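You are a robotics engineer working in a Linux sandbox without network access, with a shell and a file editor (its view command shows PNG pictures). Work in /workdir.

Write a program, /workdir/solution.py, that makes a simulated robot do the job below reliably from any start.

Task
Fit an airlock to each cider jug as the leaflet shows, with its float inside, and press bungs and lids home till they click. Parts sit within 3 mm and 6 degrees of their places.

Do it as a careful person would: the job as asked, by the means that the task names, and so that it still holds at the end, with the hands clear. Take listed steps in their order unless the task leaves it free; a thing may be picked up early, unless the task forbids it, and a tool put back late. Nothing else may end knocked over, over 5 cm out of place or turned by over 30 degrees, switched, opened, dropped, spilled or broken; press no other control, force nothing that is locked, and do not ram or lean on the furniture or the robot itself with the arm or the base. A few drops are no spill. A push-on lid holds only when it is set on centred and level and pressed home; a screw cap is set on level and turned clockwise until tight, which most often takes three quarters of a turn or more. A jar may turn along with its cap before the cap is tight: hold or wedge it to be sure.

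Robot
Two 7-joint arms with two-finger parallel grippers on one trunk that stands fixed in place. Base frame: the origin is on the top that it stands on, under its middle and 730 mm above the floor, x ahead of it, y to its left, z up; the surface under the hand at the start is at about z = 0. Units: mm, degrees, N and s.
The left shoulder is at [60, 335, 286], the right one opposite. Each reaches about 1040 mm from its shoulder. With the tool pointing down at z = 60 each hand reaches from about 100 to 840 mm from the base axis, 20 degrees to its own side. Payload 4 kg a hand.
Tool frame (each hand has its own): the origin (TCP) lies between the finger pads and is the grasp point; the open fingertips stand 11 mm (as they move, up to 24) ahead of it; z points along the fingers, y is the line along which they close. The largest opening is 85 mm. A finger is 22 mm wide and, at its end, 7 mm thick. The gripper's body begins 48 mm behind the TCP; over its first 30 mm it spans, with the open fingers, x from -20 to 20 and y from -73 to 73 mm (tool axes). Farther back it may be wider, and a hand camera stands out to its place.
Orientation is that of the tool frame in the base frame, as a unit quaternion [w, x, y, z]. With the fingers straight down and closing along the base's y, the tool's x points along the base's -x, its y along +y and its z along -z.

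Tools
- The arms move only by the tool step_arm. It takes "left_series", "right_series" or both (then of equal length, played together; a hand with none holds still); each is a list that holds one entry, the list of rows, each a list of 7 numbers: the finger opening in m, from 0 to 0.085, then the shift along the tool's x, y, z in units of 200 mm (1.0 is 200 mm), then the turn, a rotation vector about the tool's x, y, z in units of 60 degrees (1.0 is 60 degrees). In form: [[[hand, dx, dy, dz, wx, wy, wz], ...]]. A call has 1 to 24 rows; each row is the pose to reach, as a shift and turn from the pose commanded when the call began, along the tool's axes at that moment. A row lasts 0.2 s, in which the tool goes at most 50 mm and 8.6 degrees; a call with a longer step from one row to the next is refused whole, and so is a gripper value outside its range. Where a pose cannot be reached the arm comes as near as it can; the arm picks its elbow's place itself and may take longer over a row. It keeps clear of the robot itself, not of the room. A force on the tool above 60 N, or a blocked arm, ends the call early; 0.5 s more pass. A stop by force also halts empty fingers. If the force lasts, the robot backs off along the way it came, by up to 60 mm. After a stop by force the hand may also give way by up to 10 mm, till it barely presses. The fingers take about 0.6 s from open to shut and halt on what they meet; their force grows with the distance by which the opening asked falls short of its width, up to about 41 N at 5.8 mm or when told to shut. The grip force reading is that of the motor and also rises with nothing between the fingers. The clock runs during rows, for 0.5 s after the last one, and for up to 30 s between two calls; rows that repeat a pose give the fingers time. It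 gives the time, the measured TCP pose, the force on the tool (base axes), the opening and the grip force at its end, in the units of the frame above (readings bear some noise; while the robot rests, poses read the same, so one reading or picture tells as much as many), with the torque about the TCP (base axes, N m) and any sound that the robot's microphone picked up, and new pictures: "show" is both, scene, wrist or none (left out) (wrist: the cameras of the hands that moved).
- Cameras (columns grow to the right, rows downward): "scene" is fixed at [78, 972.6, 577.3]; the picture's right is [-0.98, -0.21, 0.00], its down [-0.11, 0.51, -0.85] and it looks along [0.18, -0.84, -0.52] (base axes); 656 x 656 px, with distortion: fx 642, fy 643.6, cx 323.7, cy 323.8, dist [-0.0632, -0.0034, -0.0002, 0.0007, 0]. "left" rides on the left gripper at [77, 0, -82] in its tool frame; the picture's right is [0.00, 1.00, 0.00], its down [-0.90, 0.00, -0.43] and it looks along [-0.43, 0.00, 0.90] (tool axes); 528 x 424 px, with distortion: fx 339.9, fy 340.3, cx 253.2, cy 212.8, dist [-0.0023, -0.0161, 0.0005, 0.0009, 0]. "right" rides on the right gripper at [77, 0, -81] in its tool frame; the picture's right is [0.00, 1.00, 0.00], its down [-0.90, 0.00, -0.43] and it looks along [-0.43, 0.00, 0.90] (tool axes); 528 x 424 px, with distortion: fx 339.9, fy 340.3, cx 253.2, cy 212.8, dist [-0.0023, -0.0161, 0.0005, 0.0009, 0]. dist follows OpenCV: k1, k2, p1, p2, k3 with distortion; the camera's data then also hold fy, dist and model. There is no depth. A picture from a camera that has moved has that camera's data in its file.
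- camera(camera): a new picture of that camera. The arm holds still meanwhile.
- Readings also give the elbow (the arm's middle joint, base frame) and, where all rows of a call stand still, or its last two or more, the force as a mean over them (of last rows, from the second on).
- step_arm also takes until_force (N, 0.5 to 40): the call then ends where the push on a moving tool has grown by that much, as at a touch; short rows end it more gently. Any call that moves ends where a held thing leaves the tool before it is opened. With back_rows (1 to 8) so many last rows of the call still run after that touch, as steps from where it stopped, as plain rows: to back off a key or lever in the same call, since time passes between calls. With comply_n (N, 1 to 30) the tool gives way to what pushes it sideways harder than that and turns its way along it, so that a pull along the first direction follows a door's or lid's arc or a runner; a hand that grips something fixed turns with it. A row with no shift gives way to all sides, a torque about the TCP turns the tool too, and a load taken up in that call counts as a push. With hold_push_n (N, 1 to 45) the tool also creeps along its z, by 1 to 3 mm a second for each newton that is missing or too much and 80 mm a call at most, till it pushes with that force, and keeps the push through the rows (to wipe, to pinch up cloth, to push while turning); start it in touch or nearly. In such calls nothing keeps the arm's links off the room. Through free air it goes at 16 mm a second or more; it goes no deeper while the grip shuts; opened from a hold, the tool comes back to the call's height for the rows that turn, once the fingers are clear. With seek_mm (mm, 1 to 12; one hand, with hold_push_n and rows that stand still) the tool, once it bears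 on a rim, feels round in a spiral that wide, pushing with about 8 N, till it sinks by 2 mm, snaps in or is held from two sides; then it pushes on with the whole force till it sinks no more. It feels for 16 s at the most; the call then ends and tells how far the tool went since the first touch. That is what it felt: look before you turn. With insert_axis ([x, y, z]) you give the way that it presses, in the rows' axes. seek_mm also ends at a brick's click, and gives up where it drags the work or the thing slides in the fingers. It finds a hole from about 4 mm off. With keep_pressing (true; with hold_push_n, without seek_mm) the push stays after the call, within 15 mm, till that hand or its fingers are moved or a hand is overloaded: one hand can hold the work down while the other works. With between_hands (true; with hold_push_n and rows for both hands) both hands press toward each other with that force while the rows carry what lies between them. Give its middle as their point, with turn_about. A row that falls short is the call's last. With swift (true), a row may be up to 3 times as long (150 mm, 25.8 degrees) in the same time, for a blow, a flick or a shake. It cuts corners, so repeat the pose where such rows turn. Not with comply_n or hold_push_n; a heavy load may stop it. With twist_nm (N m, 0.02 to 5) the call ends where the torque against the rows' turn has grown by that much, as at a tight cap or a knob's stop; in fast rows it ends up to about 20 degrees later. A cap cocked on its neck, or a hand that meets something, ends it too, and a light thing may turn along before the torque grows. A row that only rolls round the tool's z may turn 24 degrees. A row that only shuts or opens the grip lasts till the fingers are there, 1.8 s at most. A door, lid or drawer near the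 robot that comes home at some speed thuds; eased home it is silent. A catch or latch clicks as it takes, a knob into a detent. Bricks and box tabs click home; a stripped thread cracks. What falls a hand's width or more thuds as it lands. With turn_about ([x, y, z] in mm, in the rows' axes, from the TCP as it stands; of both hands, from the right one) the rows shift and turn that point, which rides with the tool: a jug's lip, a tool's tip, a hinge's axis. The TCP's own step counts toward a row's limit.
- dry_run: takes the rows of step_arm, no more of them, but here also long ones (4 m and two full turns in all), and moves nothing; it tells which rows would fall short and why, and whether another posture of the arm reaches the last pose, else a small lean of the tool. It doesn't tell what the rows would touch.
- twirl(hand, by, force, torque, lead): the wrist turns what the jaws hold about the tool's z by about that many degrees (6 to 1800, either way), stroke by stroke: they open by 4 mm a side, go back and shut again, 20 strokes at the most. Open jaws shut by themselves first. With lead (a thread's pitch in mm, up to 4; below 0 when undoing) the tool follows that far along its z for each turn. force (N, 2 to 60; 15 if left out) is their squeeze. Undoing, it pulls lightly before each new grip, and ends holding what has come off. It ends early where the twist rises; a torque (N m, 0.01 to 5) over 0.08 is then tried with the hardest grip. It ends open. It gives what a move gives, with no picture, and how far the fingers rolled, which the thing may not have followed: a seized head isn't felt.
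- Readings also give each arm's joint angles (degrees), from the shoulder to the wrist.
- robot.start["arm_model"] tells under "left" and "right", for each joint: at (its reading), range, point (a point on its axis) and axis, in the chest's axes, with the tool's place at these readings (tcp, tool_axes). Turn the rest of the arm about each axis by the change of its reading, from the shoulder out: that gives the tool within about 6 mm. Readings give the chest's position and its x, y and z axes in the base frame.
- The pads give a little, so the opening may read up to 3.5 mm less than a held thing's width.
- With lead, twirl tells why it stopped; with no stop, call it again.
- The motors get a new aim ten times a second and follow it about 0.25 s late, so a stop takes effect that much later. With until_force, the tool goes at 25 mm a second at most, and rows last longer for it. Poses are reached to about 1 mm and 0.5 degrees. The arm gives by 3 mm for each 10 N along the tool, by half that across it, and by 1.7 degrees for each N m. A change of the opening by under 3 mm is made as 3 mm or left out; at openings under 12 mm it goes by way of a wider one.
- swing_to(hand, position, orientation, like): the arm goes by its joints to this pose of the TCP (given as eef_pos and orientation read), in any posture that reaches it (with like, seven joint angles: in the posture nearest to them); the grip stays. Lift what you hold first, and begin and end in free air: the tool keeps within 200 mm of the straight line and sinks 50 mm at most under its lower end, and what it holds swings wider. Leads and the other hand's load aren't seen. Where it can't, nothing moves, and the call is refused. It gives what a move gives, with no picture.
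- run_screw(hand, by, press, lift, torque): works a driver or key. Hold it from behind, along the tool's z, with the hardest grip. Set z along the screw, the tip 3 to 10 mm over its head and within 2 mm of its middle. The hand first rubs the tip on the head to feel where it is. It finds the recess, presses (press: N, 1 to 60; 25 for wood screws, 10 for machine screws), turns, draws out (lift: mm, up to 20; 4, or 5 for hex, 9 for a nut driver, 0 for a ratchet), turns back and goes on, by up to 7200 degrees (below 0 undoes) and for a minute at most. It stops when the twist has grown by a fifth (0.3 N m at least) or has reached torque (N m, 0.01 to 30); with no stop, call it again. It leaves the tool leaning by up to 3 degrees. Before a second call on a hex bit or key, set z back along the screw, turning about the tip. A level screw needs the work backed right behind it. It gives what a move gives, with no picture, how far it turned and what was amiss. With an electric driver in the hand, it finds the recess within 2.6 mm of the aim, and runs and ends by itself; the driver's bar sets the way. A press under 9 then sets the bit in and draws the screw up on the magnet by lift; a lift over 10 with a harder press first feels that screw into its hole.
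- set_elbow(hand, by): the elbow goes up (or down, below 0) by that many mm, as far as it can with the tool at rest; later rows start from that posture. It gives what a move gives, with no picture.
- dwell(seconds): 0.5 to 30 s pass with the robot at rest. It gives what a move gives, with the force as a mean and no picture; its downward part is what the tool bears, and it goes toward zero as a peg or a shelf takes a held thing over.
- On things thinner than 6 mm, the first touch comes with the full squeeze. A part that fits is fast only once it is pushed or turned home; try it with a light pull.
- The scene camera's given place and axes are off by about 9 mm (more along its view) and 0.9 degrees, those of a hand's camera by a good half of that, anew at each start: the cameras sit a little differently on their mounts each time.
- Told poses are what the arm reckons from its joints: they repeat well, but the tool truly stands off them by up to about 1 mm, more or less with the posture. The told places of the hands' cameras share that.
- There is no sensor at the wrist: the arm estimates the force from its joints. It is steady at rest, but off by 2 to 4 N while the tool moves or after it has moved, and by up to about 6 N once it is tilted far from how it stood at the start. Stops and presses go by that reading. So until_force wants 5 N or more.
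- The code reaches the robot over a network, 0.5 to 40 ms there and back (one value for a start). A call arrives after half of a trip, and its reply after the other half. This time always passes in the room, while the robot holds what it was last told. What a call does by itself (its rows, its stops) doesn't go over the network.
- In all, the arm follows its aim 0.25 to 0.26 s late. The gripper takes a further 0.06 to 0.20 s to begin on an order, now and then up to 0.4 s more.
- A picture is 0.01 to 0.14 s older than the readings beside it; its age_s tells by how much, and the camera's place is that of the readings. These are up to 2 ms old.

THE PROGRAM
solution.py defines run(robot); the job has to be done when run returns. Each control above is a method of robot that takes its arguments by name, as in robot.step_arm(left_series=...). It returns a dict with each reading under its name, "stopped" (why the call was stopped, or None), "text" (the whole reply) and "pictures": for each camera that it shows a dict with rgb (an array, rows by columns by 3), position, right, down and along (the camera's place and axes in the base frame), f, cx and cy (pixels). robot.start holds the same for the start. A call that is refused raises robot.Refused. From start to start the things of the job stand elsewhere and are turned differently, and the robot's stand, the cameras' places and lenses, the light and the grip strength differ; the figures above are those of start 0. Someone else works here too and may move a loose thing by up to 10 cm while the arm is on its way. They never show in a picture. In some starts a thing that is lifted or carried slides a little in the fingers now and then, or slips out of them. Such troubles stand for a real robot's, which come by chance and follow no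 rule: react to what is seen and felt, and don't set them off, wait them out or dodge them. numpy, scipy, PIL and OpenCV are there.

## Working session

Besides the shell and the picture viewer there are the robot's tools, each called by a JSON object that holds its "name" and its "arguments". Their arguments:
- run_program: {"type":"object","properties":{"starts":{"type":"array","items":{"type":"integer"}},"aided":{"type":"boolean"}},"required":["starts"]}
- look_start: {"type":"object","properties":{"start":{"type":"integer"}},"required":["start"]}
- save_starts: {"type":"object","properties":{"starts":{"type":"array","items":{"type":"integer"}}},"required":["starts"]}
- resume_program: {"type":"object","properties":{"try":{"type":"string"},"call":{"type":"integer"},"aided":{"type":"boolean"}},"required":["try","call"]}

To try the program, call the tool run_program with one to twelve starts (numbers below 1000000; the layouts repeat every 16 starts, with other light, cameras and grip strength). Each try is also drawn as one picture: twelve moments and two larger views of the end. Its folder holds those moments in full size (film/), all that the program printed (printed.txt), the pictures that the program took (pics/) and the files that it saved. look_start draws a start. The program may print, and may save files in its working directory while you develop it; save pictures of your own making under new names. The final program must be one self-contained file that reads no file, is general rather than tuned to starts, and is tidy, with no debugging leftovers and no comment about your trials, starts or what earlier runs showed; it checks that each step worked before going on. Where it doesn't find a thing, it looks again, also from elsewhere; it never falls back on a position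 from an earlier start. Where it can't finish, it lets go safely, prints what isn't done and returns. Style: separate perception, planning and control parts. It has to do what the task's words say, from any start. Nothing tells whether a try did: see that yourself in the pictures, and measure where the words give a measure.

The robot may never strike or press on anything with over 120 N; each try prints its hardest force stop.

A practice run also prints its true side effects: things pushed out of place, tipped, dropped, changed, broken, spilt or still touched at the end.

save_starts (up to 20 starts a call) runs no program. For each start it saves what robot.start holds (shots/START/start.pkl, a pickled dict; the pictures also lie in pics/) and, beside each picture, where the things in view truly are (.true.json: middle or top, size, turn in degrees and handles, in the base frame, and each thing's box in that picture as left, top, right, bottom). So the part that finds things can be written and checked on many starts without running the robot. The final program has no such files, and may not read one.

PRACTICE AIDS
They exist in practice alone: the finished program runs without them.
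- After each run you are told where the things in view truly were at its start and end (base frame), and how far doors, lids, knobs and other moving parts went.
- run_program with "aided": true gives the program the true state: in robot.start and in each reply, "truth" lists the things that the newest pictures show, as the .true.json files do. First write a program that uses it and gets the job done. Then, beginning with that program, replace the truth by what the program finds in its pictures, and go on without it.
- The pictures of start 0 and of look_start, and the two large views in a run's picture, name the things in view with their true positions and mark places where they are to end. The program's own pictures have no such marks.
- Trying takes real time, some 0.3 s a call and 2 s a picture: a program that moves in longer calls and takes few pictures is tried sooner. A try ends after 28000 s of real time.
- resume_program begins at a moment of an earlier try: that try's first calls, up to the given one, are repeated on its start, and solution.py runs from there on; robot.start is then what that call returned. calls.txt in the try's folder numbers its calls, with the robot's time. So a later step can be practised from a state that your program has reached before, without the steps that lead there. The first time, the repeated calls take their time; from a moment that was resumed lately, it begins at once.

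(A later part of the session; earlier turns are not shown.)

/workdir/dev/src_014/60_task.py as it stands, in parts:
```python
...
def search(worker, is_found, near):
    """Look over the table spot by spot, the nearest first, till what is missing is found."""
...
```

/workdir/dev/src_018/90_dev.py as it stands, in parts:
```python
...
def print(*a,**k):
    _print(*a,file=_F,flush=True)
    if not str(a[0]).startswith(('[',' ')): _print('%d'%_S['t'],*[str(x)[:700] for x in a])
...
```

```bash
cd /workdir && cat dev/src/40_planning.py
```

```text
# ======================================================================================
# Planning: the arms' postures, the room that they need, and routes
# ======================================================================================

UPPER_ARM, FOREARM, WRIST = 420.8, 314.4, 309.5
FINGERS_DOWN = np.diag([-1.0, 1, -1])
JOINTS_LEAST = vec(-150, -50, -170, 14, -165, 14, -168)
JOINTS_MOST = vec(150, 110, 170, 143.5, 165, 114, 168)
EASE_LEAST = vec(40, 15, 10, 25, 40, 16, 20)
EASE_MOST = vec(75, 15, 10, 12, 40, 12, 20)
SWING_MARGIN = 25.0
HIGHEST_RISE = 520.0
SWING_HEIGHT = 120.0    # over any loose part, wherever it may have been put


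@dataclass(frozen=True, eq=False)
class Posture:
    side: str
    joints: np.ndarray
    elbow: np.ndarray
    tool: Pose

    @classmethod
    def of(cls, side, joints):
        s = SIDES[side]
        upper = Rotation.from_euler("ZYZ", joints[:3] * vec(-s, 1, s), degrees=True).as_matrix()
        fore = upper @ rotation(joints[3] * Y)
        hand = fore @ Rotation.from_euler("ZYZ", joints[4:] * vec(s, 1, s) + vec(0, 0, 180),
                                          degrees=True).as_matrix()
        elbow = shoulder(side) + UPPER_ARM * upper[:, 2]
        return cls(side, joints, elbow,
                   Pose(elbow + FOREARM * fore[:, 2] + WRIST * hand[:, 2], hand))

    @classmethod
    def reaching(cls, side, tool):
        """The posture with the elbow up that puts the tool there, or None."""
        s, wrist = SIDES[side], tool.p - WRIST * tool.z - shoulder(side)
        cosine = (wrist @ wrist - UPPER_ARM ** 2 - FOREARM ** 2) / (2 * UPPER_ARM * FOREARM)
        if abs(cosine) >= 1:
            return None
        bend, swing = np.arccos(cosine), np.arctan2(wrist[1], wrist[0])
        lean = (np.arctan2(length(wrist[:2]), wrist[2])
                - np.arctan2(FOREARM * np.sin(bend), UPPER_ARM + FOREARM * cosine))
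        hand = Rotation.from_euler("ZY", [swing, lean + bend]).as_matrix().T @ tool.R
        joints = np.degrees([-s * swing, lean, 0, bend, s * np.arctan2(hand[1, 2], hand[0, 2]),
                             np.arccos(np.clip(hand[2, 2], -1, 1)),
                             s * np.arctan2(-hand[2, 1], hand[2, 0])])
        if np.any(joints < JOINTS_LEAST) or np.any(joints > JOINTS_MOST):
            return None
        upper = np.sin(lean) * heading(np.degrees(swing)) + np.cos(lean) * Z
        return cls(side, joints, shoulder(side) + UPPER_ARM * upper, tool)

    @property
    def strain(self):
        """0 with all joints well within their ranges, and 0.5 for each that is at its end."""
        spare = np.minimum((self.joints - JOINTS_LEAST) / EASE_LEAST,
                           (JOINTS_MOST - self.joints) / EASE_MOST)
        return 0.5 * float(np.sum(np.maximum(0, 1 - spare) ** 2))

    @property
    def bones(self):
        """The ends of the upper arm, the forearm and the wrist."""
        wrist = self.tool.p - WRIST * self.tool.z
        return ((self.elbow + 0.6 * (shoulder(self.side) - self.elbow), self.elbow),
                (self.elbow, wrist), (wrist, self.tool.p - 220 * self.tool.z))

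    def solids(self, opening):
        limbs = [cylinder(52, (-40, length(b - a) + 40)).placed(Pose(a, axes_along(b - a)))
                 for a, b in self.bones]
        return limbs + [solid.placed(self.tool) for solid in hand_solids(opening)]

    def effort(self, other):
        """What it costs to go from here to another posture."""
        return 0.0012 * float(np.abs(self.joints - other.joints).max())

    def towards(self, other, share):
        return Posture.of(self.side, self.joints + share * (other.joints - self.joints))


def hub(posture):
    """An easy posture high over the table, with the same roll of the hand."""
    return Posture.of(posture.side, vec(0, 5, 0, 85, 0, 80, posture.joints[6]))


def parked(side):
    s = SIDES[side]
    return Posture.reaching(side, Pose(vec(230, s * 640, 430),
                                       rotation((s * 60 - 180) * Z) @ FINGERS_DOWN))


@cache
def hand_skin(opening):
    """Points all over the hand, and the margin that each one needs."""
    points = np.vstack([solid.skin(6 if solid.half.max() < 20 else 13)
                        for solid in hand_solids(opening)])
    return points, np.interp(points[:, 2] - fingertip(opening), (-110, -38, -12), (4, 2, 0.8))


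def poses_along(path, spacing):
    poses = [path[0]]
    for a, b in zip(path, path[1:]):
        n = max(1, int(np.ceil(length(b.p - a.p) / spacing)))
        turn = rotvec_of(b.R @ a.R.T)
        poses += [Pose(a.p + (b.p - a.p) * k / n, rotation(turn * k / n) @ a.R)
                  for k in range(1, n + 1)]
    return poses


class Room:
    """One arm, with the solids that it carries, among the solids that it has to keep clear of."""

    NEAR = 30.0

    def __init__(self, now, things, load=(), margin=SWING_MARGIN):
        self.now, self.side, self.things, self.load = now, now.side, list(things), list(load)
        self.margin = margin
        solids = [TABLE, *FIXTURES, *things]
        self.centres, self.turns, self.halves, self.rounded = (
            np.array(column) for column in zip(*((s.pose.p, s.pose.R, s.half, s.round) for s in solids)))
        self.tops = self.centres[:, 2] + np.sum(np.abs(self.turns[:, 2]) * self.halves, axis=1)
        self.load_skin = np.vstack([np.zeros((0, 3)), *(solid.skin(6) for solid in load)])

    def among(self, more):
        return Room(self.now, self.things + more, self.load)

    def carrying(self, load):
        return Room(self.now, self.things, load)

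    def with_less_margin(self):
        return Room(self.now, self.things, self.load, self.margin / 3)

    def distances(self, points, which=slice(None)):
        local = (points - self.centres[which, None]) @ self.turns[which]
        return solid_distance(local, self.halves[which, None], self.rounded[which, None])

    def gaps(self, posture, opening):
        """For each solid, how much room is left beyond the margins (up to NEAR)."""
        limbs = [a + np.outer(np.arange(n + 1) / n, b - a)
                 for (a, b), n in zip(posture.bones, (4, 6, 2))]
        cores = posture.tool.outer(np.outer((40, -20, -80, -150), Z))
        rough = self.distances(np.vstack([cores, *limbs]))
        gaps = np.minimum(rough[:, len(cores):].min(axis=1) - 62, self.NEAR)
        near = (rough[:, :len(cores)] - vec(62, 85, 110, 115)).min(axis=1) < self.NEAR
        skin, margins = hand_skin(round(opening))
        fine = self.distances(posture.tool.outer(np.vstack([skin, self.load_skin])), near)
        fine -= np.r_[margins, np.ones(len(self.load_skin))]
        gaps[near] = np.minimum(gaps[near], fine.min(axis=1))
        return gaps

    def crowding(self, path, opening, at=None):
        """How tight it is on straight moves through these tool poses; inf if they can't be made.

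        Being close to the floor doesn't count, nor to what is stacked at the place of work.
        """
        postures = [Posture.reaching(self.side, tool) for tool in poses_along(path, 22)]
        if not all(postures) or any(np.abs(a.joints - b.joints).max() > 25
                                    for a, b in zip(postures, postures[1:])):
            return np.inf
        least = np.inf
        for posture in postures:
            least = np.minimum(least, self.gaps(posture, opening))
            if least.min() < 0:
                return np.inf
        counts = self.tops > BOARD_Z + 3
        if at is not None:
            counts &= length(self.centres[:, :2] - at[:2]) > 10
        return (0.8 * float(np.sum(np.maximum(0, 1 - least[counts] / 11) ** 2))
                + 0.5 * max(posture.strain for posture in postures))

    def is_open(self, posture, opening):
        """Whether the arm is in free air."""
        points = np.vstack([hand_skin(round(opening))[0], self.load_skin])
        return (posture.tool.outer(points)[:, 2].min() > SWING_HEIGHT
                and self.gaps(posture, opening).min() > self.margin)

    def can_swing(self, a, b, opening):
        count = int(np.abs(a.joints - b.joints) @ vec(1, 1, 1, 1, 0.5, 0.5, 0.15) / 3) + 2
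        order = sorted(np.linspace(0, 1, count + 1)[1:-1], key=lambda share: abs(share - 0.5))
        return all(self.is_open(a.towards(b, share), opening) for share in order)

    def open_above(self, posture, opening):
        """The postures in free air that lie straight above this one, or at it."""
        for rise in (0, 20, 40, 65, 90, 115, 145, 175, 210, 250, 310):
            if rise and posture.tool.p[2] + rise > HIGHEST_RISE:
                return
            above = Posture.reaching(self.side, posture.tool.shifted(rise * Z)) if rise else posture
            if above and self.is_open(above, opening):
                yield above
            elif rise and (above is None or self.gaps(above, opening).min() < 0):
                return

    def leads_out(self, posture, opening):
        return self.is_open(posture, opening) and self.can_swing(posture, hub(posture), opening)

    def way_out(self, posture, opening):
        """The lowest posture above this one from which the arm can swing to its hub, or None."""
        return next((above for above in self.open_above(posture, opening)
                     if self.leads_out(above, opening)), None)

    def access(self, tool, opening):
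        """0 if the arm can come down to this pose from its hub, else inf."""
        posture = Posture.reaching(self.side, tool)
        return 0.0 if posture and self.way_out(posture, opening) else np.inf

    def route(self, goal, opening):
        """The postures to swing through: the arm rises to the first, and sinks from the last.

        The lowest route is taken; None if there is none.
        """
        ends = sorted(product(self.open_above(self.now, opening), self.open_above(goal, opening)),
                      key=lambda pair: pair[0].tool.p[2] + pair[1].tool.p[2])
        for a, b in ends:
            if self.can_swing(a, b, opening):
                return [a, b]
        a, b = self.way_out(self.now, opening), self.way_out(goal, opening)
        if a and b and self.can_swing(hub(a), hub(b), opening):
            return [a, hub(a), hub(b), b]
        return None


@dataclass(frozen=True, eq=False)
class Choice:
    """A posture for a step, the fingers' opening on the way there, and what speaks against it."""
    cost: float
    posture: Posture
    opening: float

    @property
    def tool(self):
        return self.posture.tool


def choices(room, tools, opening, cost=lambda tool: 0.0):
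    """Those of the tool poses that the arm reaches, with the costs that are quick to tell."""
    postures = filter(None, (Posture.reaching(room.side, tool) for tool in tools))
    return [Choice(cost(p.tool) + 0.5 * p.strain + room.now.effort(p), p, opening)
            for p in postures]


def cheapest(options, *further_costs, indifference=0.08):
    """The best option, if any; the further costs are only worked out where they can matter."""
    best, least = None, np.inf
    for option in sorted(options, key=lambda option: option.cost):
        cost = option.cost
        if cost > least - indifference:
            break
        for further_cost in further_costs:
            cost += further_cost(option) if cost < least else 0
        if cost < least:
            best, least = replace(option, cost=cost), cost
    return best


def cost_of(option):
    return option.cost if option else np.inf


def spun(frame, step=15):
    """The frame at all its turns about its own z."""
    return [frame @ Pose(ZERO, rotation(turn * Z)) for turn in np.arange(0, 360, step)]


# ======================================================================================
# Planning: where to look from
# ======================================================================================

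# For each arm: where the camera stands, the spot of the table that it looks at, and its roll.
SURVEY = {
    "left": (((300, 640, 420), (330, 600), -20), ((470, 600, 500), (400, 580), -120),
             ((480, 470, 420), (360, 480), -210), ((400, 400, 540), (380, 420), -270),
             ((480, 300, 420), (370, 320), -190), ((340, 200, 480), (380, 240), -100),
             ((460, 80, 420), (340, 120), -250)),
    "right": (((300, 220, 440), (330, 200), -30), ((460, 100, 520), (380, 100), -120),
              ((470, -40, 420), (330, -60), -200), ((300, -120, 540), (320, -100), -260),
              ((460, -240, 420), (320, -240), -170), ((360, -400, 500), (300, -370), -90),
              ((420, -560, 420), (290, -480), -250))}
UNSEEN = box((130, 800), (-800, 900), (0, 270))


def station(eye, target, roll):
    """The tool's pose that puts the camera at the eye, looking at the target."""
    return Pose(eye, axes_along(target - eye, heading(roll + 90))) @ CAMERA_MOUNT.inverse()


def survey_postures(side):
    return [Posture.reaching(side, station(vec(*eye), vec(*spot, 0), roll))
            for eye, spot, roll in SURVEY[side]]


def in_sight(points, tool, solids):
    """Which points the camera would show with the tool at this pose."""
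    camera = tool @ CAMERA_MOUNT
    local = camera.inner(points)
    seen = np.all(np.abs(local[:, :2]) < local[:, 2:] * vec(0.68, 0.53), axis=1)
    rays, distance = unit(points - camera.p), length(points - camera.p)
    for solid in solids:
        seen &= solid.entry(camera.p, rays) > distance
    return seen


def plan_looks_around(room, target, screens, distance, tilts, opening, count):
    """Postures that show the target from different sides, in the order to go through them."""
    options = []
    for tilt, yaw in product(tilts, range(0, 360, 30)):
        eye = target + distance * leaning(tilt, yaw)
        if all(solid.entry(eye, unit(target - eye)) > distance - 25 for solid in screens):
            options += choices(room, [station(eye, target, roll) for roll in range(0, 360, 30)],
                               opening)
    chosen, sights, last = [], [], room.now

    def sight(option):
        return (option.tool @ CAMERA_MOUNT).z

    def cost(option):
        spread = min((angle_between(sight(option), other) for other in sights), default=90)
        return option.posture.strain + 2 * last.effort(option.posture) - min(spread, 60) / 60

    for _ in range(count):
        best = cheapest([replace(option, cost=cost(option)) for option in options],
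                        lambda option: 0 if room.leads_out(option.posture, opening) else np.inf)
        if best is None:
            break
        last = best.posture
        chosen.append(last)
        sights.append(sight(best))
    return chosen


def plan_close_looks(room, hover, mouth, opening):
    """Two tool poses near the hover that show the mouth, past the fingers and their load."""
    rim = mouth + ring(17, 0, spacing=7).points
    across = unit(hover.R[:, 1] * vec(1, 1, 0))
    tools = [hover.shifted(a * across + b * np.cross(across, Z) + c * Z)
             for a, b, c in product((-65, -35, 0, 35, 65), (-110, -75, -45, 0, 45, 75, 110),
< truncated lines 335-342 >
...n (3 * (1 - in_sight(rim, tool, hand).mean()) + length(sight(tool)) / 200
                + angle_between(sight(tool), Z) / 150 + length(tool.p - hover.p) / 500)

    options = choices(room, tools, opening, cost)
    first = cheapest(options, lambda option: room.crowding([option.tool, hover], opening),
                     lambda option: room.access(option.tool, opening))
    if first is None:
        return []
    second = cheapest([option for option in options
                       if angle_between(sight(option.tool), sight(first.tool)) > 20],
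                      lambda option: room.crowding([first.tool, option.tool, hover], opening))
    return [option.tool for option in (first, second) if option]


# ======================================================================================
# Planning: grasps, and how each part gets to its jug
# ======================================================================================

@dataclass(frozen=True)
class Handling:
    """How a kind of part is taken and set in."""
    from_top: tuple     # how far the pads may reach along it, from its top
    from_foot: tuple    # and from its foot
    mouth_z: float      # the height of the opening that it goes into
    finger_z: float     # the lowest that the fingers may go there
    loose: float        # how far above its seat it rests until it is pressed home; 0 if it isn't
    gap: float          # how far above that it is let go; below 0 where it is felt to rest
    play: float         # the step in which it is tried to one side when it doesn't go in
    squeeze: float      # how far under its width the fingers are sent


HANDLING = {BUNG: Handling((11.5, 18), (12,), NECK_Z, NECK_Z + 2.0, 1.0, -1.5, 1.5, 6.5),
            BODY: Handling((28, 40, 52), (26, 56), 165.0, 172.0, 0.0, -1.5, 1.5, 4.0),
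            FLOAT: Handling((11, 16, 22), (13, 19), 223.0, 225.0, 0.0, 0.0, 1.5, 4.0),
            LID: Handling((10.5,), (10.5,), 223.0, 205.0, 1.0, 2.0, 1.0, 4.0)}
LEANS = (0, 10, -10, 20, -20, 30, -30, 45, -45, 60, -60, 75, -75, 82, -82, 90, -90)
BACK_OFF = 65.0
HOVER = 25.0
RELEASE_GAP = 10.0


@dataclass(frozen=True, eq=False)
class Grasp:
    cost: float
    tool: Pose      # in the part's frame
    width: float
    skew: tuple = (0, 0, 0)     # a turn of the open hand, which the part follows as it closes

    @property
    def is_lengthwise(self):
        return abs(self.tool.R[2, 1]) > 0.5

    @property
    def lean(self):
        """The angle to the part's top; below 0 where the camera would hang under the hand."""
        return float(np.degrees(np.arctan2(self.tool.R[2, 0], -self.tool.R[2, 2])))


@cache
def pinches_across(shape, from_top):
    """Grasps across a part, with the hand coming from one end and leaning by up to a right angle."""
    heights = np.arange(0.25, shape.height, 0.5)
    radii = np.interp(heights, *np.array(shape.profile).T[::-1])
    end = Pose(shape.height * Z) if from_top else Pose(ZERO, rotation(180 * Y))
    reaches = HANDLING[shape].from_top if from_top else HANDLING[shape].from_foot
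    found = []
    for (rank, reach), lean in product(enumerate(reaches), LEANS):
        radius = radii[np.abs(heights - end.p[2]) < reach].max()
        tip, turn = fingertip(2 * radius), rotation(lean * Y) @ FINGERS_DOWN
        for depth in (3, 7) if lean else (7,):
            pinch = depth * -turn[2, 2] + PAD_HALF_WIDTH * abs(turn[2, 0]) - reach
            tool = end @ Pose(pinch * Z - (tip - depth) * turn[:, 2], turn)
            axis = tool.inner(np.outer(heights[radii > radius - 0.3], Z))
            contact = 0.5 * np.sum((np.abs(axis[:, 0]) < PAD_HALF_WIDTH - 1.5)
                                   & (axis[:, 2] < tip - 1.5))
            if contact >= 4:
                found.append(Grasp(0.1 * bool(lean) + 0.01 * abs(lean) + 0.15 * rank
                                   + 0.07 * max(0, 8 - contact) + 0.03 * (7 - depth),
                                   tool, 2 * radius))
    return sorted(found, key=lambda grasp: grasp.cost)


@cache
def pinches_of_ends(shape):
    """Grasps along a part; if it is too long for the hand, along its wide end, past its stem."""
    width, beside = shape.height, -2.0
    if width > WIDE_OPEN - 20:
        width, beside = 2 * shape.solids[0].half[2], shape.solids[1].half[0] + 2.5
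    tcp = vec(beside + fingertip(width), 0, shape.height - width / 2)
    return [Grasp(2.0 + abs(aside) / 20, Pose(tcp + aside * Y, axes_along(-X, way * Y)), width)
            for aside, way in product((0, 5, -5), (1, -1))]


@cache
def skew_pinches(shape):
    """Grasps for tight spots: the usual ones, a little to one side and askew."""
    random, found = np.random.default_rng(0), []
    across = [*pinches_across(shape, True), *pinches_across(shape, False)]
    for usual in (pinches_of_ends(shape), across) * 150:
        grasp = usual[random.integers(len(usual))]
        shift = random.uniform((-4, 0, -2), (4, 0, 0))
        skew = random.uniform(-1, 1, 3) * vec(12 * grasp.is_lengthwise, 0, 22)
        found.append(Grasp(length(skew) / 20 + length(shift) / 10, grasp.tool @ Pose(shift),
                           grasp.width, tuple(skew)))
    return found


def backed_off(tool):
    return tool.shifted(-BACK_OFF * tool.z)


def lifted(tool, part, room):
    """Where the tool goes after a grasp. An upright part goes straight up, as it may stand in
    a hole, but drifts away from anything tall that it stands against."""
    if part.pose.z[2] < 0.98:
        return backed_off(tool)
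    skin = part.solids[0].skin(6) + BACK_OFF * Z
    drifts = [ZERO, *(10 * heading(yaw) for yaw in range(0, 360, 45))]
    drift = max(drifts, key=lambda drift: min(room.distances(skin + drift).min(), 6))
    return tool.shifted(BACK_OFF * Z + drift)


def plan_pick(room, part, grasp, steepest=65):
    """The best of the turns about the part at which this grasp can be made."""
    frame = Pose(part.pose.p, axes_along(part.pose.z, Z if abs(part.pose.z[2]) < 0.99 else X))
    hand = grasp.tool @ Pose(ZERO, rotation(grasp.skew))
    tools = [pose @ hand for pose in spun(frame, 15 if abs(frame.z[2]) > 0.5 else 7.5)]
    tools = [tool for tool in tools if angle_between(tool.z, -Z) <= steepest]
    options = choices(room, tools, grasp.width + 18,
                      lambda tool: 0.8 * (angle_between(tool.z, -Z) / steepest) ** 2)
    options += [replace(option, cost=option.cost + 0.2, opening=grasp.width + 8)
                for option in options]
    around, loaded = room.among(part.solids), room.carrying(held_solids(part.model, grasp))
    return cheapest(
        options,
        lambda o: around.crowding([o.tool, backed_off(o.tool)], o.opening),
        lambda o: 0.3 * room.crowding([o.tool, lifted(o.tool, part, room)], grasp.width),
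        lambda o: around.access(backed_off(o.tool), o.opening),
        lambda o: loaded.access(lifted(o.tool, part, room), grasp.width))


def held_solids(shape, grasp):
    return Thing(shape, grasp.tool.inverse()).solids


def release_height(shape, grasp):
    """How low the part's foot can be brought in its seat while it is held like this."""
    pads = np.array([(x, 0, fingertip(grasp.width) - back)
                     for x in (-PAD_HALF_WIDTH, PAD_HALF_WIDTH) for back in (0, 20)])
    handling = HANDLING[shape]
    return max(SEAT_Z[shape] + handling.loose,
               handling.finger_z - grasp.tool.outer(pads)[:, 2].min())


def hover_over(release, shape, grasp):
    """The tool's pose that holds the part a little above the mouth of its seat."""
    return release.shifted((HANDLING[shape].mouth_z + HOVER - release_height(shape, grasp)) * Z)


def plan_place(room, seat, grasp):
    """The best of the turns about a seat at which the part can be let go there."""
    shape = seat.model
    foot_z = release_height(shape, grasp)
    if foot_z > HANDLING[shape].mouth_z - 3 or grasp.is_lengthwise or not -40 < grasp.lean < 100:
        return None
    frame = Pose(vec(*seat.pose.p[:2], foot_z), seat.pose.R)
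    options = choices(room, [pose @ grasp.tool for pose in spun(frame)], grasp.width + RELEASE_GAP)
    loaded = room.carrying(held_solids(shape, grasp))
    return cheapest(
        options,
        lambda o: room.crowding([o.tool, o.tool.shifted(BACK_OFF * Z)], o.opening, at=frame.p),
        lambda o: loaded.access(hover_over(o.tool, shape, grasp), grasp.width))


@dataclass(frozen=True, eq=False)
class Errand:
    """A part to fetch: with which arm and grasp, and for which jug."""
    cost: float
    part: Thing
    side: str
    grasp: Grasp
    jug: int


class Errands:
    """The ways in which the parts of one shape can get to the open jugs.

    room_for(side, part) gives an arm's room, without that part.
    """

    def __init__(self, world, shape, room_for):
        self.shape, self.parts, self.jugs = shape, world.loose_parts(shape), world.open_jugs(shape)
        room = cache(room_for)
        self.pick = cache(lambda side, part, grasp: plan_pick(room(side, part), part, grasp))
        self.place = cache(lambda side, jug, grasp: plan_place(room(side, None),
                                                               world.seated(shape, jug), grasp))

    def best(self, part, jug, grasps, extra, *costs):
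        return cheapest([Errand(grasp.cost + extra, part, side, grasp, jug)
                         for grasp, side in product(grasps, SIDES)],
                        *costs, lambda e: cost_of(self.pick(e.side, e.part, e.grasp)),
                        indifference=0.15)

    def direct(self, part, jug):
        """The hand that picks the part up sets it in."""
        return self.best(part, jug, pinches_across(self.shape, True), 0,
                         lambda e: cost_of(self.place(e.side, e.jug, e.grasp)))

    def roundabout(self, part, jug):
        """The part is taken as it can be, to be handed over or laid in the open."""
        by_foot = [*pinches_across(self.shape, False), *pinches_of_ends(self.shape)]
        usual = min(self.best(part, jug, by_foot, 5 + (jug == 0)),
                    self.best(part, jug, pinches_across(self.shape, True), 7), key=cost_of)
        return usual or self.best(part, jug, skew_pinches(self.shape), 15)

    def is_handy(self, part):
        return any(self.direct(part, jug) for jug in self.jugs)

    def first(self):
        """The next errand, chosen so that the other parts are left jugs that suit them."""
        table = {pair: self.direct(*pair) or self.roundabout(*pair)
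                 for pair in product(self.parts, self.jugs)}
        rounds = [[table[pair] for pair in zip(self.parts, order)]
                  for order in permutations(self.jugs)]
        easiest = min(rounds, key=lambda errands: sum(min(cost_of(e), 50) for e in errands))
        return min(easiest, key=cost_of)


def placing_grasps(room, seats):
    """The best few grasps with which this arm could set a part into one of the seats."""
    return [grasp for grasp in pinches_across(seats[0].model, True)[:12]
            if any(plan_place(room, seat, grasp) for seat in seats)]


def plan_taking(room, part, grasps):
    """The first of the grasps with which a part can be taken from the other hand, and the pick."""
    picks = ((grasp, plan_pick(room, part, grasp, steepest=120)) for grasp in grasps)
    return next(((grasp, pick) for grasp, pick in picks if pick), None)


def plan_offer(room, held, opening, taker_room, grasps):
    """Where to hold a part out so that the other hand can take it with one of the grasps."""
    top = held.pose.outer((held.model.height + 10) * Z)
    if not grasps or clearance(top, hand_solids(opening)) < 8:
        return None
    s = SIDES[room.side]
    frames = [Pose(vec(380, y, 400), axes_along(leaning(tilt, yaw)))
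              for y, tilt, yaw in product((0, 120 * s), (90, 50), (-90 * s, -115 * s))]
    tools = [pose @ held.pose.inverse() for frame in frames for pose in spun(frame, 30)]

    def taking_cost(option):
        taking = plan_taking(taker_room.among(option.posture.solids(opening)),
                             Thing(held.model, option.tool @ held.pose), grasps)
        return max(0.0, taking[0].cost + taking[1].cost - 1.5) if taking else np.inf

    return cheapest(choices(room, tools, opening),
                    lambda o: 0 if room.leads_out(o.posture, opening) else np.inf,
                    lambda o: room.crowding([o.tool, backed_off(o.tool)], opening), taking_cost)


def plan_press(room, seat):
    """The shut fingertips, straight down on the top of a part in its seat."""
    top = Pose(seat.pose.outer(seat.model.height * Z))
    tips = [Pose(ZERO, rotation(lean * Y) @ FINGERS_DOWN)
            @ Pose(-vec(-np.sign(lean) * PAD_HALF_WIDTH, 0, fingertip(0))) for lean in (0, 8, -8)]
    return cheapest(
        choices(room, [pose @ tip for pose, tip in product(spun(top), tips)], 0.0,
                lambda tool: angle_between(tool.z, -Z) / 8),
        lambda o: room.crowding([o.tool.shifted(2 * Z), o.tool.shifted(40 * Z)], 0.0, at=top.p),
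        lambda o: 0 if Posture.reaching(room.side, o.tool.shifted(-15 * Z)) else 2,
        lambda o: room.access(o.tool.shifted(HOVER * Z), 0.0))


def plan_set_down(room, held, opening, spots, is_handy):
    """The best of these spots, with the part just above it and tilted as it will come to rest.

    It is turned so that is_handy(part) holds, if that can be.
    """
    def awkwardness(turn):
        tilt = angle_between(turn @ held.pose.z, Z)
        return angle_between(turn[:, 2], -Z) / 120 + min(
            min(abs(tilt - rest) / 15, 2) + rest / 180 for rest in RESTING_TILTS[held.model])

    turns = [FINGERS_DOWN @ rotation(lean * Y) for lean in range(-60, 61, 2)]
    opened, empty = min(opening + RELEASE_GAP, WIDE_OPEN), room.carrying([])
    skin = np.vstack([hand_skin(round(opening))[0], room.load_skin])
    free = clearance(spots + 5 * Z, [*FIXTURES, *room.things])
    costs = np.maximum(0, 140 - free) / 40 + length(spots - vec(350, 0, 0)) / 700

    def best_spot(yaw):
        options = []
        for i, turn in product(np.argsort(costs)[:50], (min(turns, key=awkwardness), FINGERS_DOWN)):
            tool = Pose(spots[i] + (1.5 - (skin @ turn[2]).min()) * Z, rotation(yaw * Z) @ turn)
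            options += choices(room, [tool], opened, lambda tool: costs[i] + awkwardness(turn))
        return cheapest(options, lambda o: empty.crowding([o.tool, backed_off(o.tool)], opened),
                        lambda o: room.access(backed_off(o.tool), opening))

    return cheapest(filter(None, map(best_spot, range(0, 360, 45))),
                    lambda o: 0 if is_handy(Thing(held.model, o.tool @ held.pose)) else 2)


def search_pattern(step):
    """Offsets to try in turn: none, then one step to each side, then a little more diagonally."""
    return [ZERO, *(step * heading(yaw) for yaw in (0, 180, 90, 270)),
            *(1.5 * step * heading(yaw) for yaw in (45, 225, 135, 315))]
```

```bash
cd /workdir && cat dev/src/60_task.py; cat runs/01[3-8]_*/log.txt | grep "inhand s" | sed -E 's/.*inhand s([0-9.]+).*/\1/' | sort -n | awk '{a[NR]=$1} END{print NR; for(i=1;i<=25;i++) printf "%s ", a[i]; print ""; print a[int(NR*.05)], a[int(NR*.5)]}'; grep -H "inhand" runs/01[3-8]_*/log.txt | python3 -c "
import sys,re
for l in sys.stdin:
    m=re.search(r'inhand s([0-9.]+) d \[([^\]]*)\] turn ([0-9.]+)',l)
    if not m: print(l.strip()[:170]); continue
    d=[float(x) for x in m.group(2).split()]
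    if sum(x*x for x in d)>9 or float(m.group(3))>5 or float(m.group(1))<.42: print(l.strip().replace('runs/','').replace('/log.txt','')[:170])
"
```

```text
# ======================================================================================
# The task
# ======================================================================================

SEARCH_SPOTS = [vec(x, y, 0) for y in range(-500, 751, 250) for x in (200, 450)]
MOST_STEPS = 50
MOST_SETBACKS = 10


def spots_from(place):
    return sorted(SEARCH_SPOTS, key=lambda spot: length((spot - place)[:2]))


class Stage:
    """One step of the leaflet: a part of one shape for each jug."""

    def __init__(self, worker, shape):
        self.worker, self.world, self.shape = worker, worker.world, shape
        self.unsearched = spots_from(self.world.props["carrier"].pose.p)

    def carry_out(self):
        """Work till each jug has its part. False if that can't be done."""
        trouble, setbacks = None, 0
        for _ in range(MOST_STEPS):
            if not self.world.open_jugs(self.shape) and not self.worker.unpressed:
                return True
            try:
                if trouble:
                    place, trouble = trouble.place, None
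                    self.recover(place)
                elif not self.advance():
                    print(f"No further {self.shape.name} was found.")
                    return False
            except Setback as setback:
                print(f"Setback: {setback}.")
                trouble, setbacks = setback, setbacks + 1
                if setbacks > MOST_SETBACKS:
                    return False
        return False

    def advance(self):
        """Do the next thing that there is to do. False if there is none."""
        worker, parts = self.worker, self.world.loose_parts(self.shape)
        unclear = [part for part in parts if needs_inspection(part)]
        if worker.holder:
            worker.deliver(worker.holder)
        elif worker.unpressed:
            worker.press_home(*worker.unpressed[0])
        elif unclear:
            worker.inspect(unclear[0])
        elif parts:
            worker.fetch(self.shape)
        elif self.unsearched:
            worker.look_around(self.unsearched.pop(0))
        else:
            return self.check_seats(self.world.open_jugs(self.shape))
        return True

    def check_seats(self, jugs):
        return any(self.worker.check_seat(self.shape, jug) for jug in jugs)

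    def recover(self, place):
        """After a setback: find out what the hands hold, and what is now at its place."""
        worker, world = self.worker, self.world
        for arm in worker.arms.values():
            arm.play()
            if arm.held and arm.grip_force < 6:
                arm.let_go()
        if place is None:
            return
        self.unsearched = spots_from(place)
        near = [jug for jug in world.open_jugs(self.shape) if not worker.holder
                and length((world.seated(self.shape, jug).pose.p - place)[:2]) < 80]
        if not self.check_seats(near):
            worker.look_around(place)
            self.check_seats(near)


def find_the_work(worker):
    """Survey the table, and search it spot by spot if that isn't enough. True if it was found."""
    worker.survey()
    for spot in spots_from(vec(350, 200, 0)):
        if not worker.world.is_known:
            worker.look_around(spot)
    return worker.world.is_known


def stand_clear(worker):
    """Lay down what a hand still holds, and take both arms out of the way."""
    for arm in sorted(worker.arms.values(), key=lambda arm: arm.held is None):
        try:
            if arm.held:
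                worker.set_down(arm)
            worker.park(arm)
        except Setback as setback:
            print(f"The {arm.side} arm stays where it is: {setback}.")


def report(worker):
    missing = [f"{len(worker.world.open_jugs(shape))} x {shape.name}" for shape in ORDER
               if worker.world.open_jugs(shape)]
    missing += [f"the click of a {shape.name}" for shape, _ in {*worker.unpressed, *worker.silent}]
    print(f"Not done: {', '.join(missing)}." if missing else "All three airlocks are fitted.")


def run(robot):
    worker = Worker(robot)
    try:
        if find_the_work(worker):
            for shape in ORDER:
                if not Stage(worker, shape).carry_out():
                    break
    except Setback as setback:
        print(f"Setback: {setback}.")
    stand_clear(worker)
    report(worker)
884
0.27 0.30 0.33 0.34 0.34 0.35 0.35 0.35 0.35 0.36 0.36 0.37 0.37 0.37 0.37 0.38 0.39 0.39 0.39 0.39 0.39 0.40 0.41 0.41 0.41 
0.45 0.65
014_start48:[526.7 #245 v57]    inhand s0.27 d [ 0.1 -0.  -0.1] turn 0.2 tilt 90.3 err [0.6 0.3 0.4] tilt 90 w 8.8 36.1
014_start48:[533.5 #248 v58]    inhand s0.33 d [-0.1 -0.  -0.1] turn 0.1 tilt 50.1 err [ 0.8 -0.4  0.8] tilt 50 w 8.8 36.2
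014_start48:[671.2 #318 v72]    inhand s0.34 d [-1.  -0.1  0. ] turn 0.1 tilt 0.1 err [-0.3  0.3 -0.2] tilt 0 w 20.4 18.5
014_start49:[442.9 #208 v47]    inhand s0.37 d [0.4 0.3 0.1] turn 0.4 tilt 88.9 err [ 0.3 -0.3  0.9] tilt 90 w 32.8 19.6
014_start49:[519.1 #241 v54]    inhand s0.39 d [-0. -0.  0.] turn 0.1 tilt 90.1 err [-0.2  0.6 -0.3] tilt 89 w 8.8 31.3
014_start49:[537.8 #251 v56]    inhand s0.39 d [-0.4  0.2 -0.1] turn 0.1 tilt 90.2 err [0.1 0.2 0.9] tilt 89 w 32.4 19.2
014_start51:[429.3 #181 v41]    inhand s0.39 d [ 0.2 -0.1 -0. ] turn 0.2 tilt 0.1 err [-0.9 -1.5 -0.1] tilt 0 w 32.9 17.8
014_start51:[545.0 #241 v54]    inhand s0.38 d [-0.1  0.   0.2] turn 0.3 tilt 90.4 err [ 0.2  0.4 -1.4] tilt 90 w 8.8 28.6
014_start51:[708.4 #318 v72]    inhand s0.35 d [-0.5 -0.1 -0. ] turn 0.1 tilt 0.2 err [-1.7  0.   0.1] tilt 0 w 19.9 18.3
014_start52:[416.4 #200 v39]    inhand s0.39 d [-0.5 -0.  -0.1] turn 0.2 tilt 0.6 err [-0.3  1.3 -0.9] tilt 0 w 32.8 17.4
014_start52:[570.5 #286 v57]    inhand s0.34 d [-0.6  0.  -0. ] turn 0.1 tilt 0.1 err [-1.1  0.1  0.5] tilt 0 w 20.4 17.8
runs/014_start55/log.txt:[558.8 #240 v51]    inhand FAIL
runs/014_start55/log.txt:[759.1 #317 v71]    inhand FAIL
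runs/014_start55/log.txt:[860.9 #355 v81]    inhand FAIL
014_start57:[434.1 #198 v47]    inhand s0.41 d [ 0.3 -0.   0.2] turn 0.5 tilt 90.4 err [0.1 0.1 0. ] tilt 90 w 32.0 18.8
014_start59:[497.5 #230 v51]    inhand s0.41 d [ 0.1 -0.1  0. ] turn 0.0 tilt 0.4 err [ 1.2  0.3 -0.8] tilt 0 w 32.8 16.8
014_start60:[326.6 #139 v33]    inhand s0.55 d [-3.3  0.1  4. ] turn 3.1 tilt 2.9 err [ 0.7  0.6 -0.1] tilt 2 w 37.7 24.7
014_start60:[459.5 #223 v45]    inhand s0.35 d [ 0.3  0.  -0.1] turn 0.0 tilt 0.3 err [ 0.9 -0.6 -1. ] tilt 0 w 32.3 18.4
014_start61:[464.4 #228 v45]    inhand s0.40 d [-0.6 -0.  -0. ] turn 0.1 tilt 0.1 err [-0.7  0.2 -0.2] tilt 0 w 32.0 18.4
014_start61:[552.0 #267 v57]    inhand s0.36 d [-0.5 -0.   0. ] turn 0.1 tilt 0.2 err [0.3 0.4 0.4] tilt 0 w 20.4 16.2
014_start62:[444.0 #190 v41]    inhand s0.37 d [-0.1 -0.1 -0. ] turn 0.1 tilt 0.4 err [-0.7  0.1  0. ] tilt 0 w 32.9 19.3
014_start62:[486.2 #215 v47]    inhand s0.41 d [-0.8  0.1 -0.1] turn 0.4 tilt 0.3 err [ 0.6  1.4 -1. ] tilt 0 w 31.8 19.9
014_start62:[529.4 #242 v53]    inhand s0.37 d [0.3 0.1 0. ] turn 0.3 tilt 0.2 err [ 1.4 -0.2  0.7] tilt 1 w 33.2 20.1
014_start62:[538.5 #248 v55]    inhand s0.35 d [-0.1  0.2  0.1] turn 0.4 tilt 0.5 err [ 0.1 -0.3  0.8] tilt 1 w 32.9 20.0
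014_start62:[712.7 #336 v76]    inhand s0.35 d [-0.2 -0.   0. ] turn 0.0 tilt 50.1 err [ 0.1 -1.1  1. ] tilt 51 w 20.6 19.3
014_start62:[731.6 #346 v78]    inhand s0.44 d [-2.7  0.1  4.8] turn 1.6 tilt 50.8 err [-1.3  3.2 -2.2] tilt 51 w 20.3 20.3
017_start64:[487.7 #229 v49]    inhand s0.36 d [-0.1 -0.1 -0.3] turn 0.5 tilt 89.9 err [-0.   0.5  0.2] tilt 90 w 8.8 29.6
017_start67:[630.2 #275 v62]    inhand s0.59 d [-3.3  0.4  2.8] turn 2.1 tilt 92.2 err [2.3 2.9 3.9] tilt 88 w 32.9 17.9
017_start70:[516.8 #224 v53]    inhand s0.58 d [-10.    0.   -0.5] turn 0.2 tilt 89.8 true? [391.0, 348.0, 78.0] t90 w 58.1 26.8
017_start71:[231.6 #65 v19]    inhand s0.65 d [-1.6 -0.1  2.6] turn 1.7 tilt 1.4 err [ 0.2  1.5 -1.2] tilt 0 w 36.4 16.1
017_start72:[989.8 #480 v116]    inhand s0.81 d [ 0.6 -0.1 -4.4] turn 0.8 tilt 0.8 err [0.4 0.1 0.3] tilt 0 w 38.1 22.2
017_start79:[265.2 #98 v27]    inhand s0.71 d [ 0.3 -0.   3.9] turn 0.1 tilt 0.1 err [-0.8  0.2  1.3] tilt 0 w 34.7 13.2
runs/018_start103/log.txt:[773.2 #321 v73]    inhand FAIL
runs/018_start103/log.txt:[824.1 #347 v79]    inhand FAIL
runs/018_start103/log.txt:[874.0 #373 v85]    inhand FAIL
runs/018_start103/log.txt:[914.7 #397 v91]    inhand FAIL
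018_start103:[964.4 #423 v97]    inhand s0.30 d [-5.4 -0.  -3.8] turn 2.0 tilt 2.2 true? [235.0, -76.0, 313.0] t2 w 18.9 18.4
018_start109:[507.7 #240 v47]    inhand s0.39 d [-0.3  0.   0.1] turn 0.1 tilt 0.1 err [ 0.6 -0.5 -0.5] tilt 0 w 31.9 18.5
018_start110:[724.3 #338 v76]    inhand s0.37 d [-0.1 -0.   0. ] turn 0.1 tilt 49.7 err [-0.6 -0.1  1.1] tilt 50 w 19.8 17.2
018_start69:[523.5 #249 v51]    inhand s0.41 d [-0.3 -0.  -0. ] turn 0.1 tilt 0.4 err [-1.3 -0.2 -0.3] tilt 1 w 20.4 19.2
```

```bash
cd /workdir && export OMP_NUM_THREADS=1 OPENBLAS_NUM_THREADS=1 && grep -B4 -A2 "inhand FAIL" runs/014_start55/log.txt | cut -c1-190; grep -h -E "isn't in the hand|askew|left the tool|leaves" runs/01[3-8]_*/log.txt | sort | uniq -c | cut -c1-200 | head -20
```

```text
[509.1 #220 v47]    lowered: foot [ 0.5 -0.  -1.2] f [-0.8  1.7  5.1] [ 46.   5.  -6. 119.   0.  56. 144.]
[518.2 #226 v49]    refit  body [242.4 -97.5 177.8] t0.4 s0.67 err [ 0.4  0.5 -0.2] tilt 0 moved [ 0.2 -0.7 -0.2] col 0.96
[518.2 #226 v49] ERRAND body [414.8 116.   16.5] t90 left jug 100 cost 3.41 lean 75 tilt 26 open+8 [ 51.  44.   0. 109.  39.  43. -18.]
[550.3 #235 v50]    refit  body [415.1 117.7  16.5] t90.2 s0.53 err [0.1 1.7 0.5] tilt 90 moved [ 0.2  1.7 -0. ] col 0.93
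[558.8 #240 v51]    inhand FAIL
[558.8 #240 v51] SET_DOWN
[575.6 #247 v51]    stopped stopped in row 4 (left hand): the force on the tool  [300.5 449.5  37.8] f [0.4 2.5 0.4] w 32.5 17.8
--
[722.6 #308 v69] update props {'carrier': ([242.0, -97.0], 0.75), 'rack': ([283.0, 206.0], 0.64), 'board': ([270.0, -395.0], 0.77), 'bench': ([450.0, 251.0], 0.75), 'leaflet': ([448.0, -15.0
      body [331  94  17] t90 0.71 | body [295 454  17] t89 0.41 | float [303  68  18] t0 0.64 | float [223 215  27] t0 0.60 | float [216 160  27] t0 0.57 | lid [ 340 -395   15] t0 0.81 | lid
[722.6 #308 v69] ERRAND body [295.3 454.1  16.5] t89 left jug 100 cost 2.11 lean 75 tilt 16 open+18 [-14.  35.   0. 128.  21.  31.  -5.]
[750.2 #312 v70]    refit  body [294.1 454.3  16.5] t91.1 s0.27 err [-1.9  0.3 -0.5] tilt 90 moved [-1.2  0.2 -0. ] col 0.93
[759.1 #317 v71]    inhand FAIL
[759.1 #317 v71] SET_DOWN
[769.7 #321 v71]    stopped stopped in row 4 (left hand): the force on the tool  [299.6 450.6  32.9] f [1.5 1.9 0.8] w 32.5 17.4
--
[823.6 #346 v79] update props {'carrier': ([242.0, -97.0], 0.75), 'rack': ([283.0, 206.0], 0.64), 'board': ([270.0, -395.0], 0.77), 'bench': ([450.0, 251.0], 0.75), 'leaflet': ([448.0, -15.0
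      body [331  94  17] t90 0.71 | body [293 451  17] t90 0.41 | float [303  68  18] t0 0.64 | float [216 160  27] t0 0.57 | float [224 216  27] t0 0.54 | lid [ 340 -395   15] t0 0.81 | lid
[823.6 #346 v79] ERRAND body [293.5 451.2  16.5] t90 left jug 100 cost 1.79 lean 82 tilt 10 open+18 [-29.  34.   0. 127.  -5.  30.  34.]
[851.8 #350 v80]    refit  body [292.5 451.   16.5] t90.8 s0.25 err [-1.5 -0.  -0.5] tilt 90 moved [-0.9 -0.2 -0. ] col 0.93
[860.9 #355 v81]    inhand FAIL
[860.9 #355 v81] SET_DOWN
[871.1 #359 v81]    stopped stopped in row 5 (left hand): the force on the tool  [300.9 450.1  33. ] f [-0.5  0.9  1. ] w 32.9 17.9
      3 Setback: the body lay askew in the hand.
      1 Setback: the bung isn't in the hand.
      1 Setback: the float isn't in the hand.
      1 Setback: the left arm didn't get there: stopped in row 12 (left hand): the held thing left the tool; the commanded pose is now the measured one.
      2 Setback: the left arm didn't get there: stopped in row 8 (left hand): the held thing left the tool; the commanded pose is now the measured one.
      1 Setback: the left arm didn't get there: stopped in row 9 (left hand): the held thing left the tool; the commanded pose is now the measured one.
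      4 Setback: the left arm was stopped: stopped (left hand): the held thing left the tool; the commanded pose is now the measured one.
      2 Setback: the lid isn't in the hand.
      1 Setback: the right arm was stopped: stopped (right hand): the held thing left the tool; the commanded pose is now the measured one.
      1 [203.4 #55 v19]    stopped stopped (left hand): the held thing left the tool; the commanded pose is now the measured one [311.   12.  198.2] f [ 2.   0.9 -1. ] w 32.0 0.1
      1 [505.9 #235 v49]    stopped stopped (left hand): the held thing left the tool; the commanded pose is now the measured one [348.7 250.5 314.7] f [ 0.1  0.2 -0.4] w 29.2 0.0
      1 [597.0 #271 v59]    stopped stopped (right hand): the held thing left the tool; the commanded pose is now the measured one [451.5 154.3 368. ] f [ 0.7 -2.9 -2.8] w 27.8 0.1
      1 [605.3 #290 v61]    stopped stopped (left hand): the held thing left the tool; the commanded pose is now the measured one [216.1 485.5 218.3] f [-1.   0.3 -1.6] w 16.8 0.2
      1 [661.7 #317 v62]    stopped stopped in row 8 (left hand): the held thing left the tool; the commanded pose is now the measured one [210.  433.4  97.5] f [-0.1 -0.3  1.1] w 16.8 0.0
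      1 [673.6 #304 v68]    stopped stopped in row 8 (left hand): the held thing left the tool; the commanded pose is now the measured one [403.3 320.1  68.7] f [ 1.5 -0.7 -2.2] w 28.9 0.0
      1 [676.2 #329 v70]    stopped stopped (left hand): the held thing left the tool; the commanded pose is now the measured one [275.3 380.8 220.5] f [0.  1.3 1.9] w 14.8 0.0
      1 [750.8 #364 v80]    stopped stopped in row 12 (left hand): the held thing left the tool; the commanded pose is now the measured one [ 510.1 -119.9   39.5] f [2.1 3.5 2.1] w 32.0 0.1
      1 [755.7 #368 v79]    stopped stopped in row 9 (left hand): the held thing left the tool; the commanded pose is now the measured one [360.  573.8  87.7] f [-1.9  0.6 -1.5] w 15.2 0.0
```

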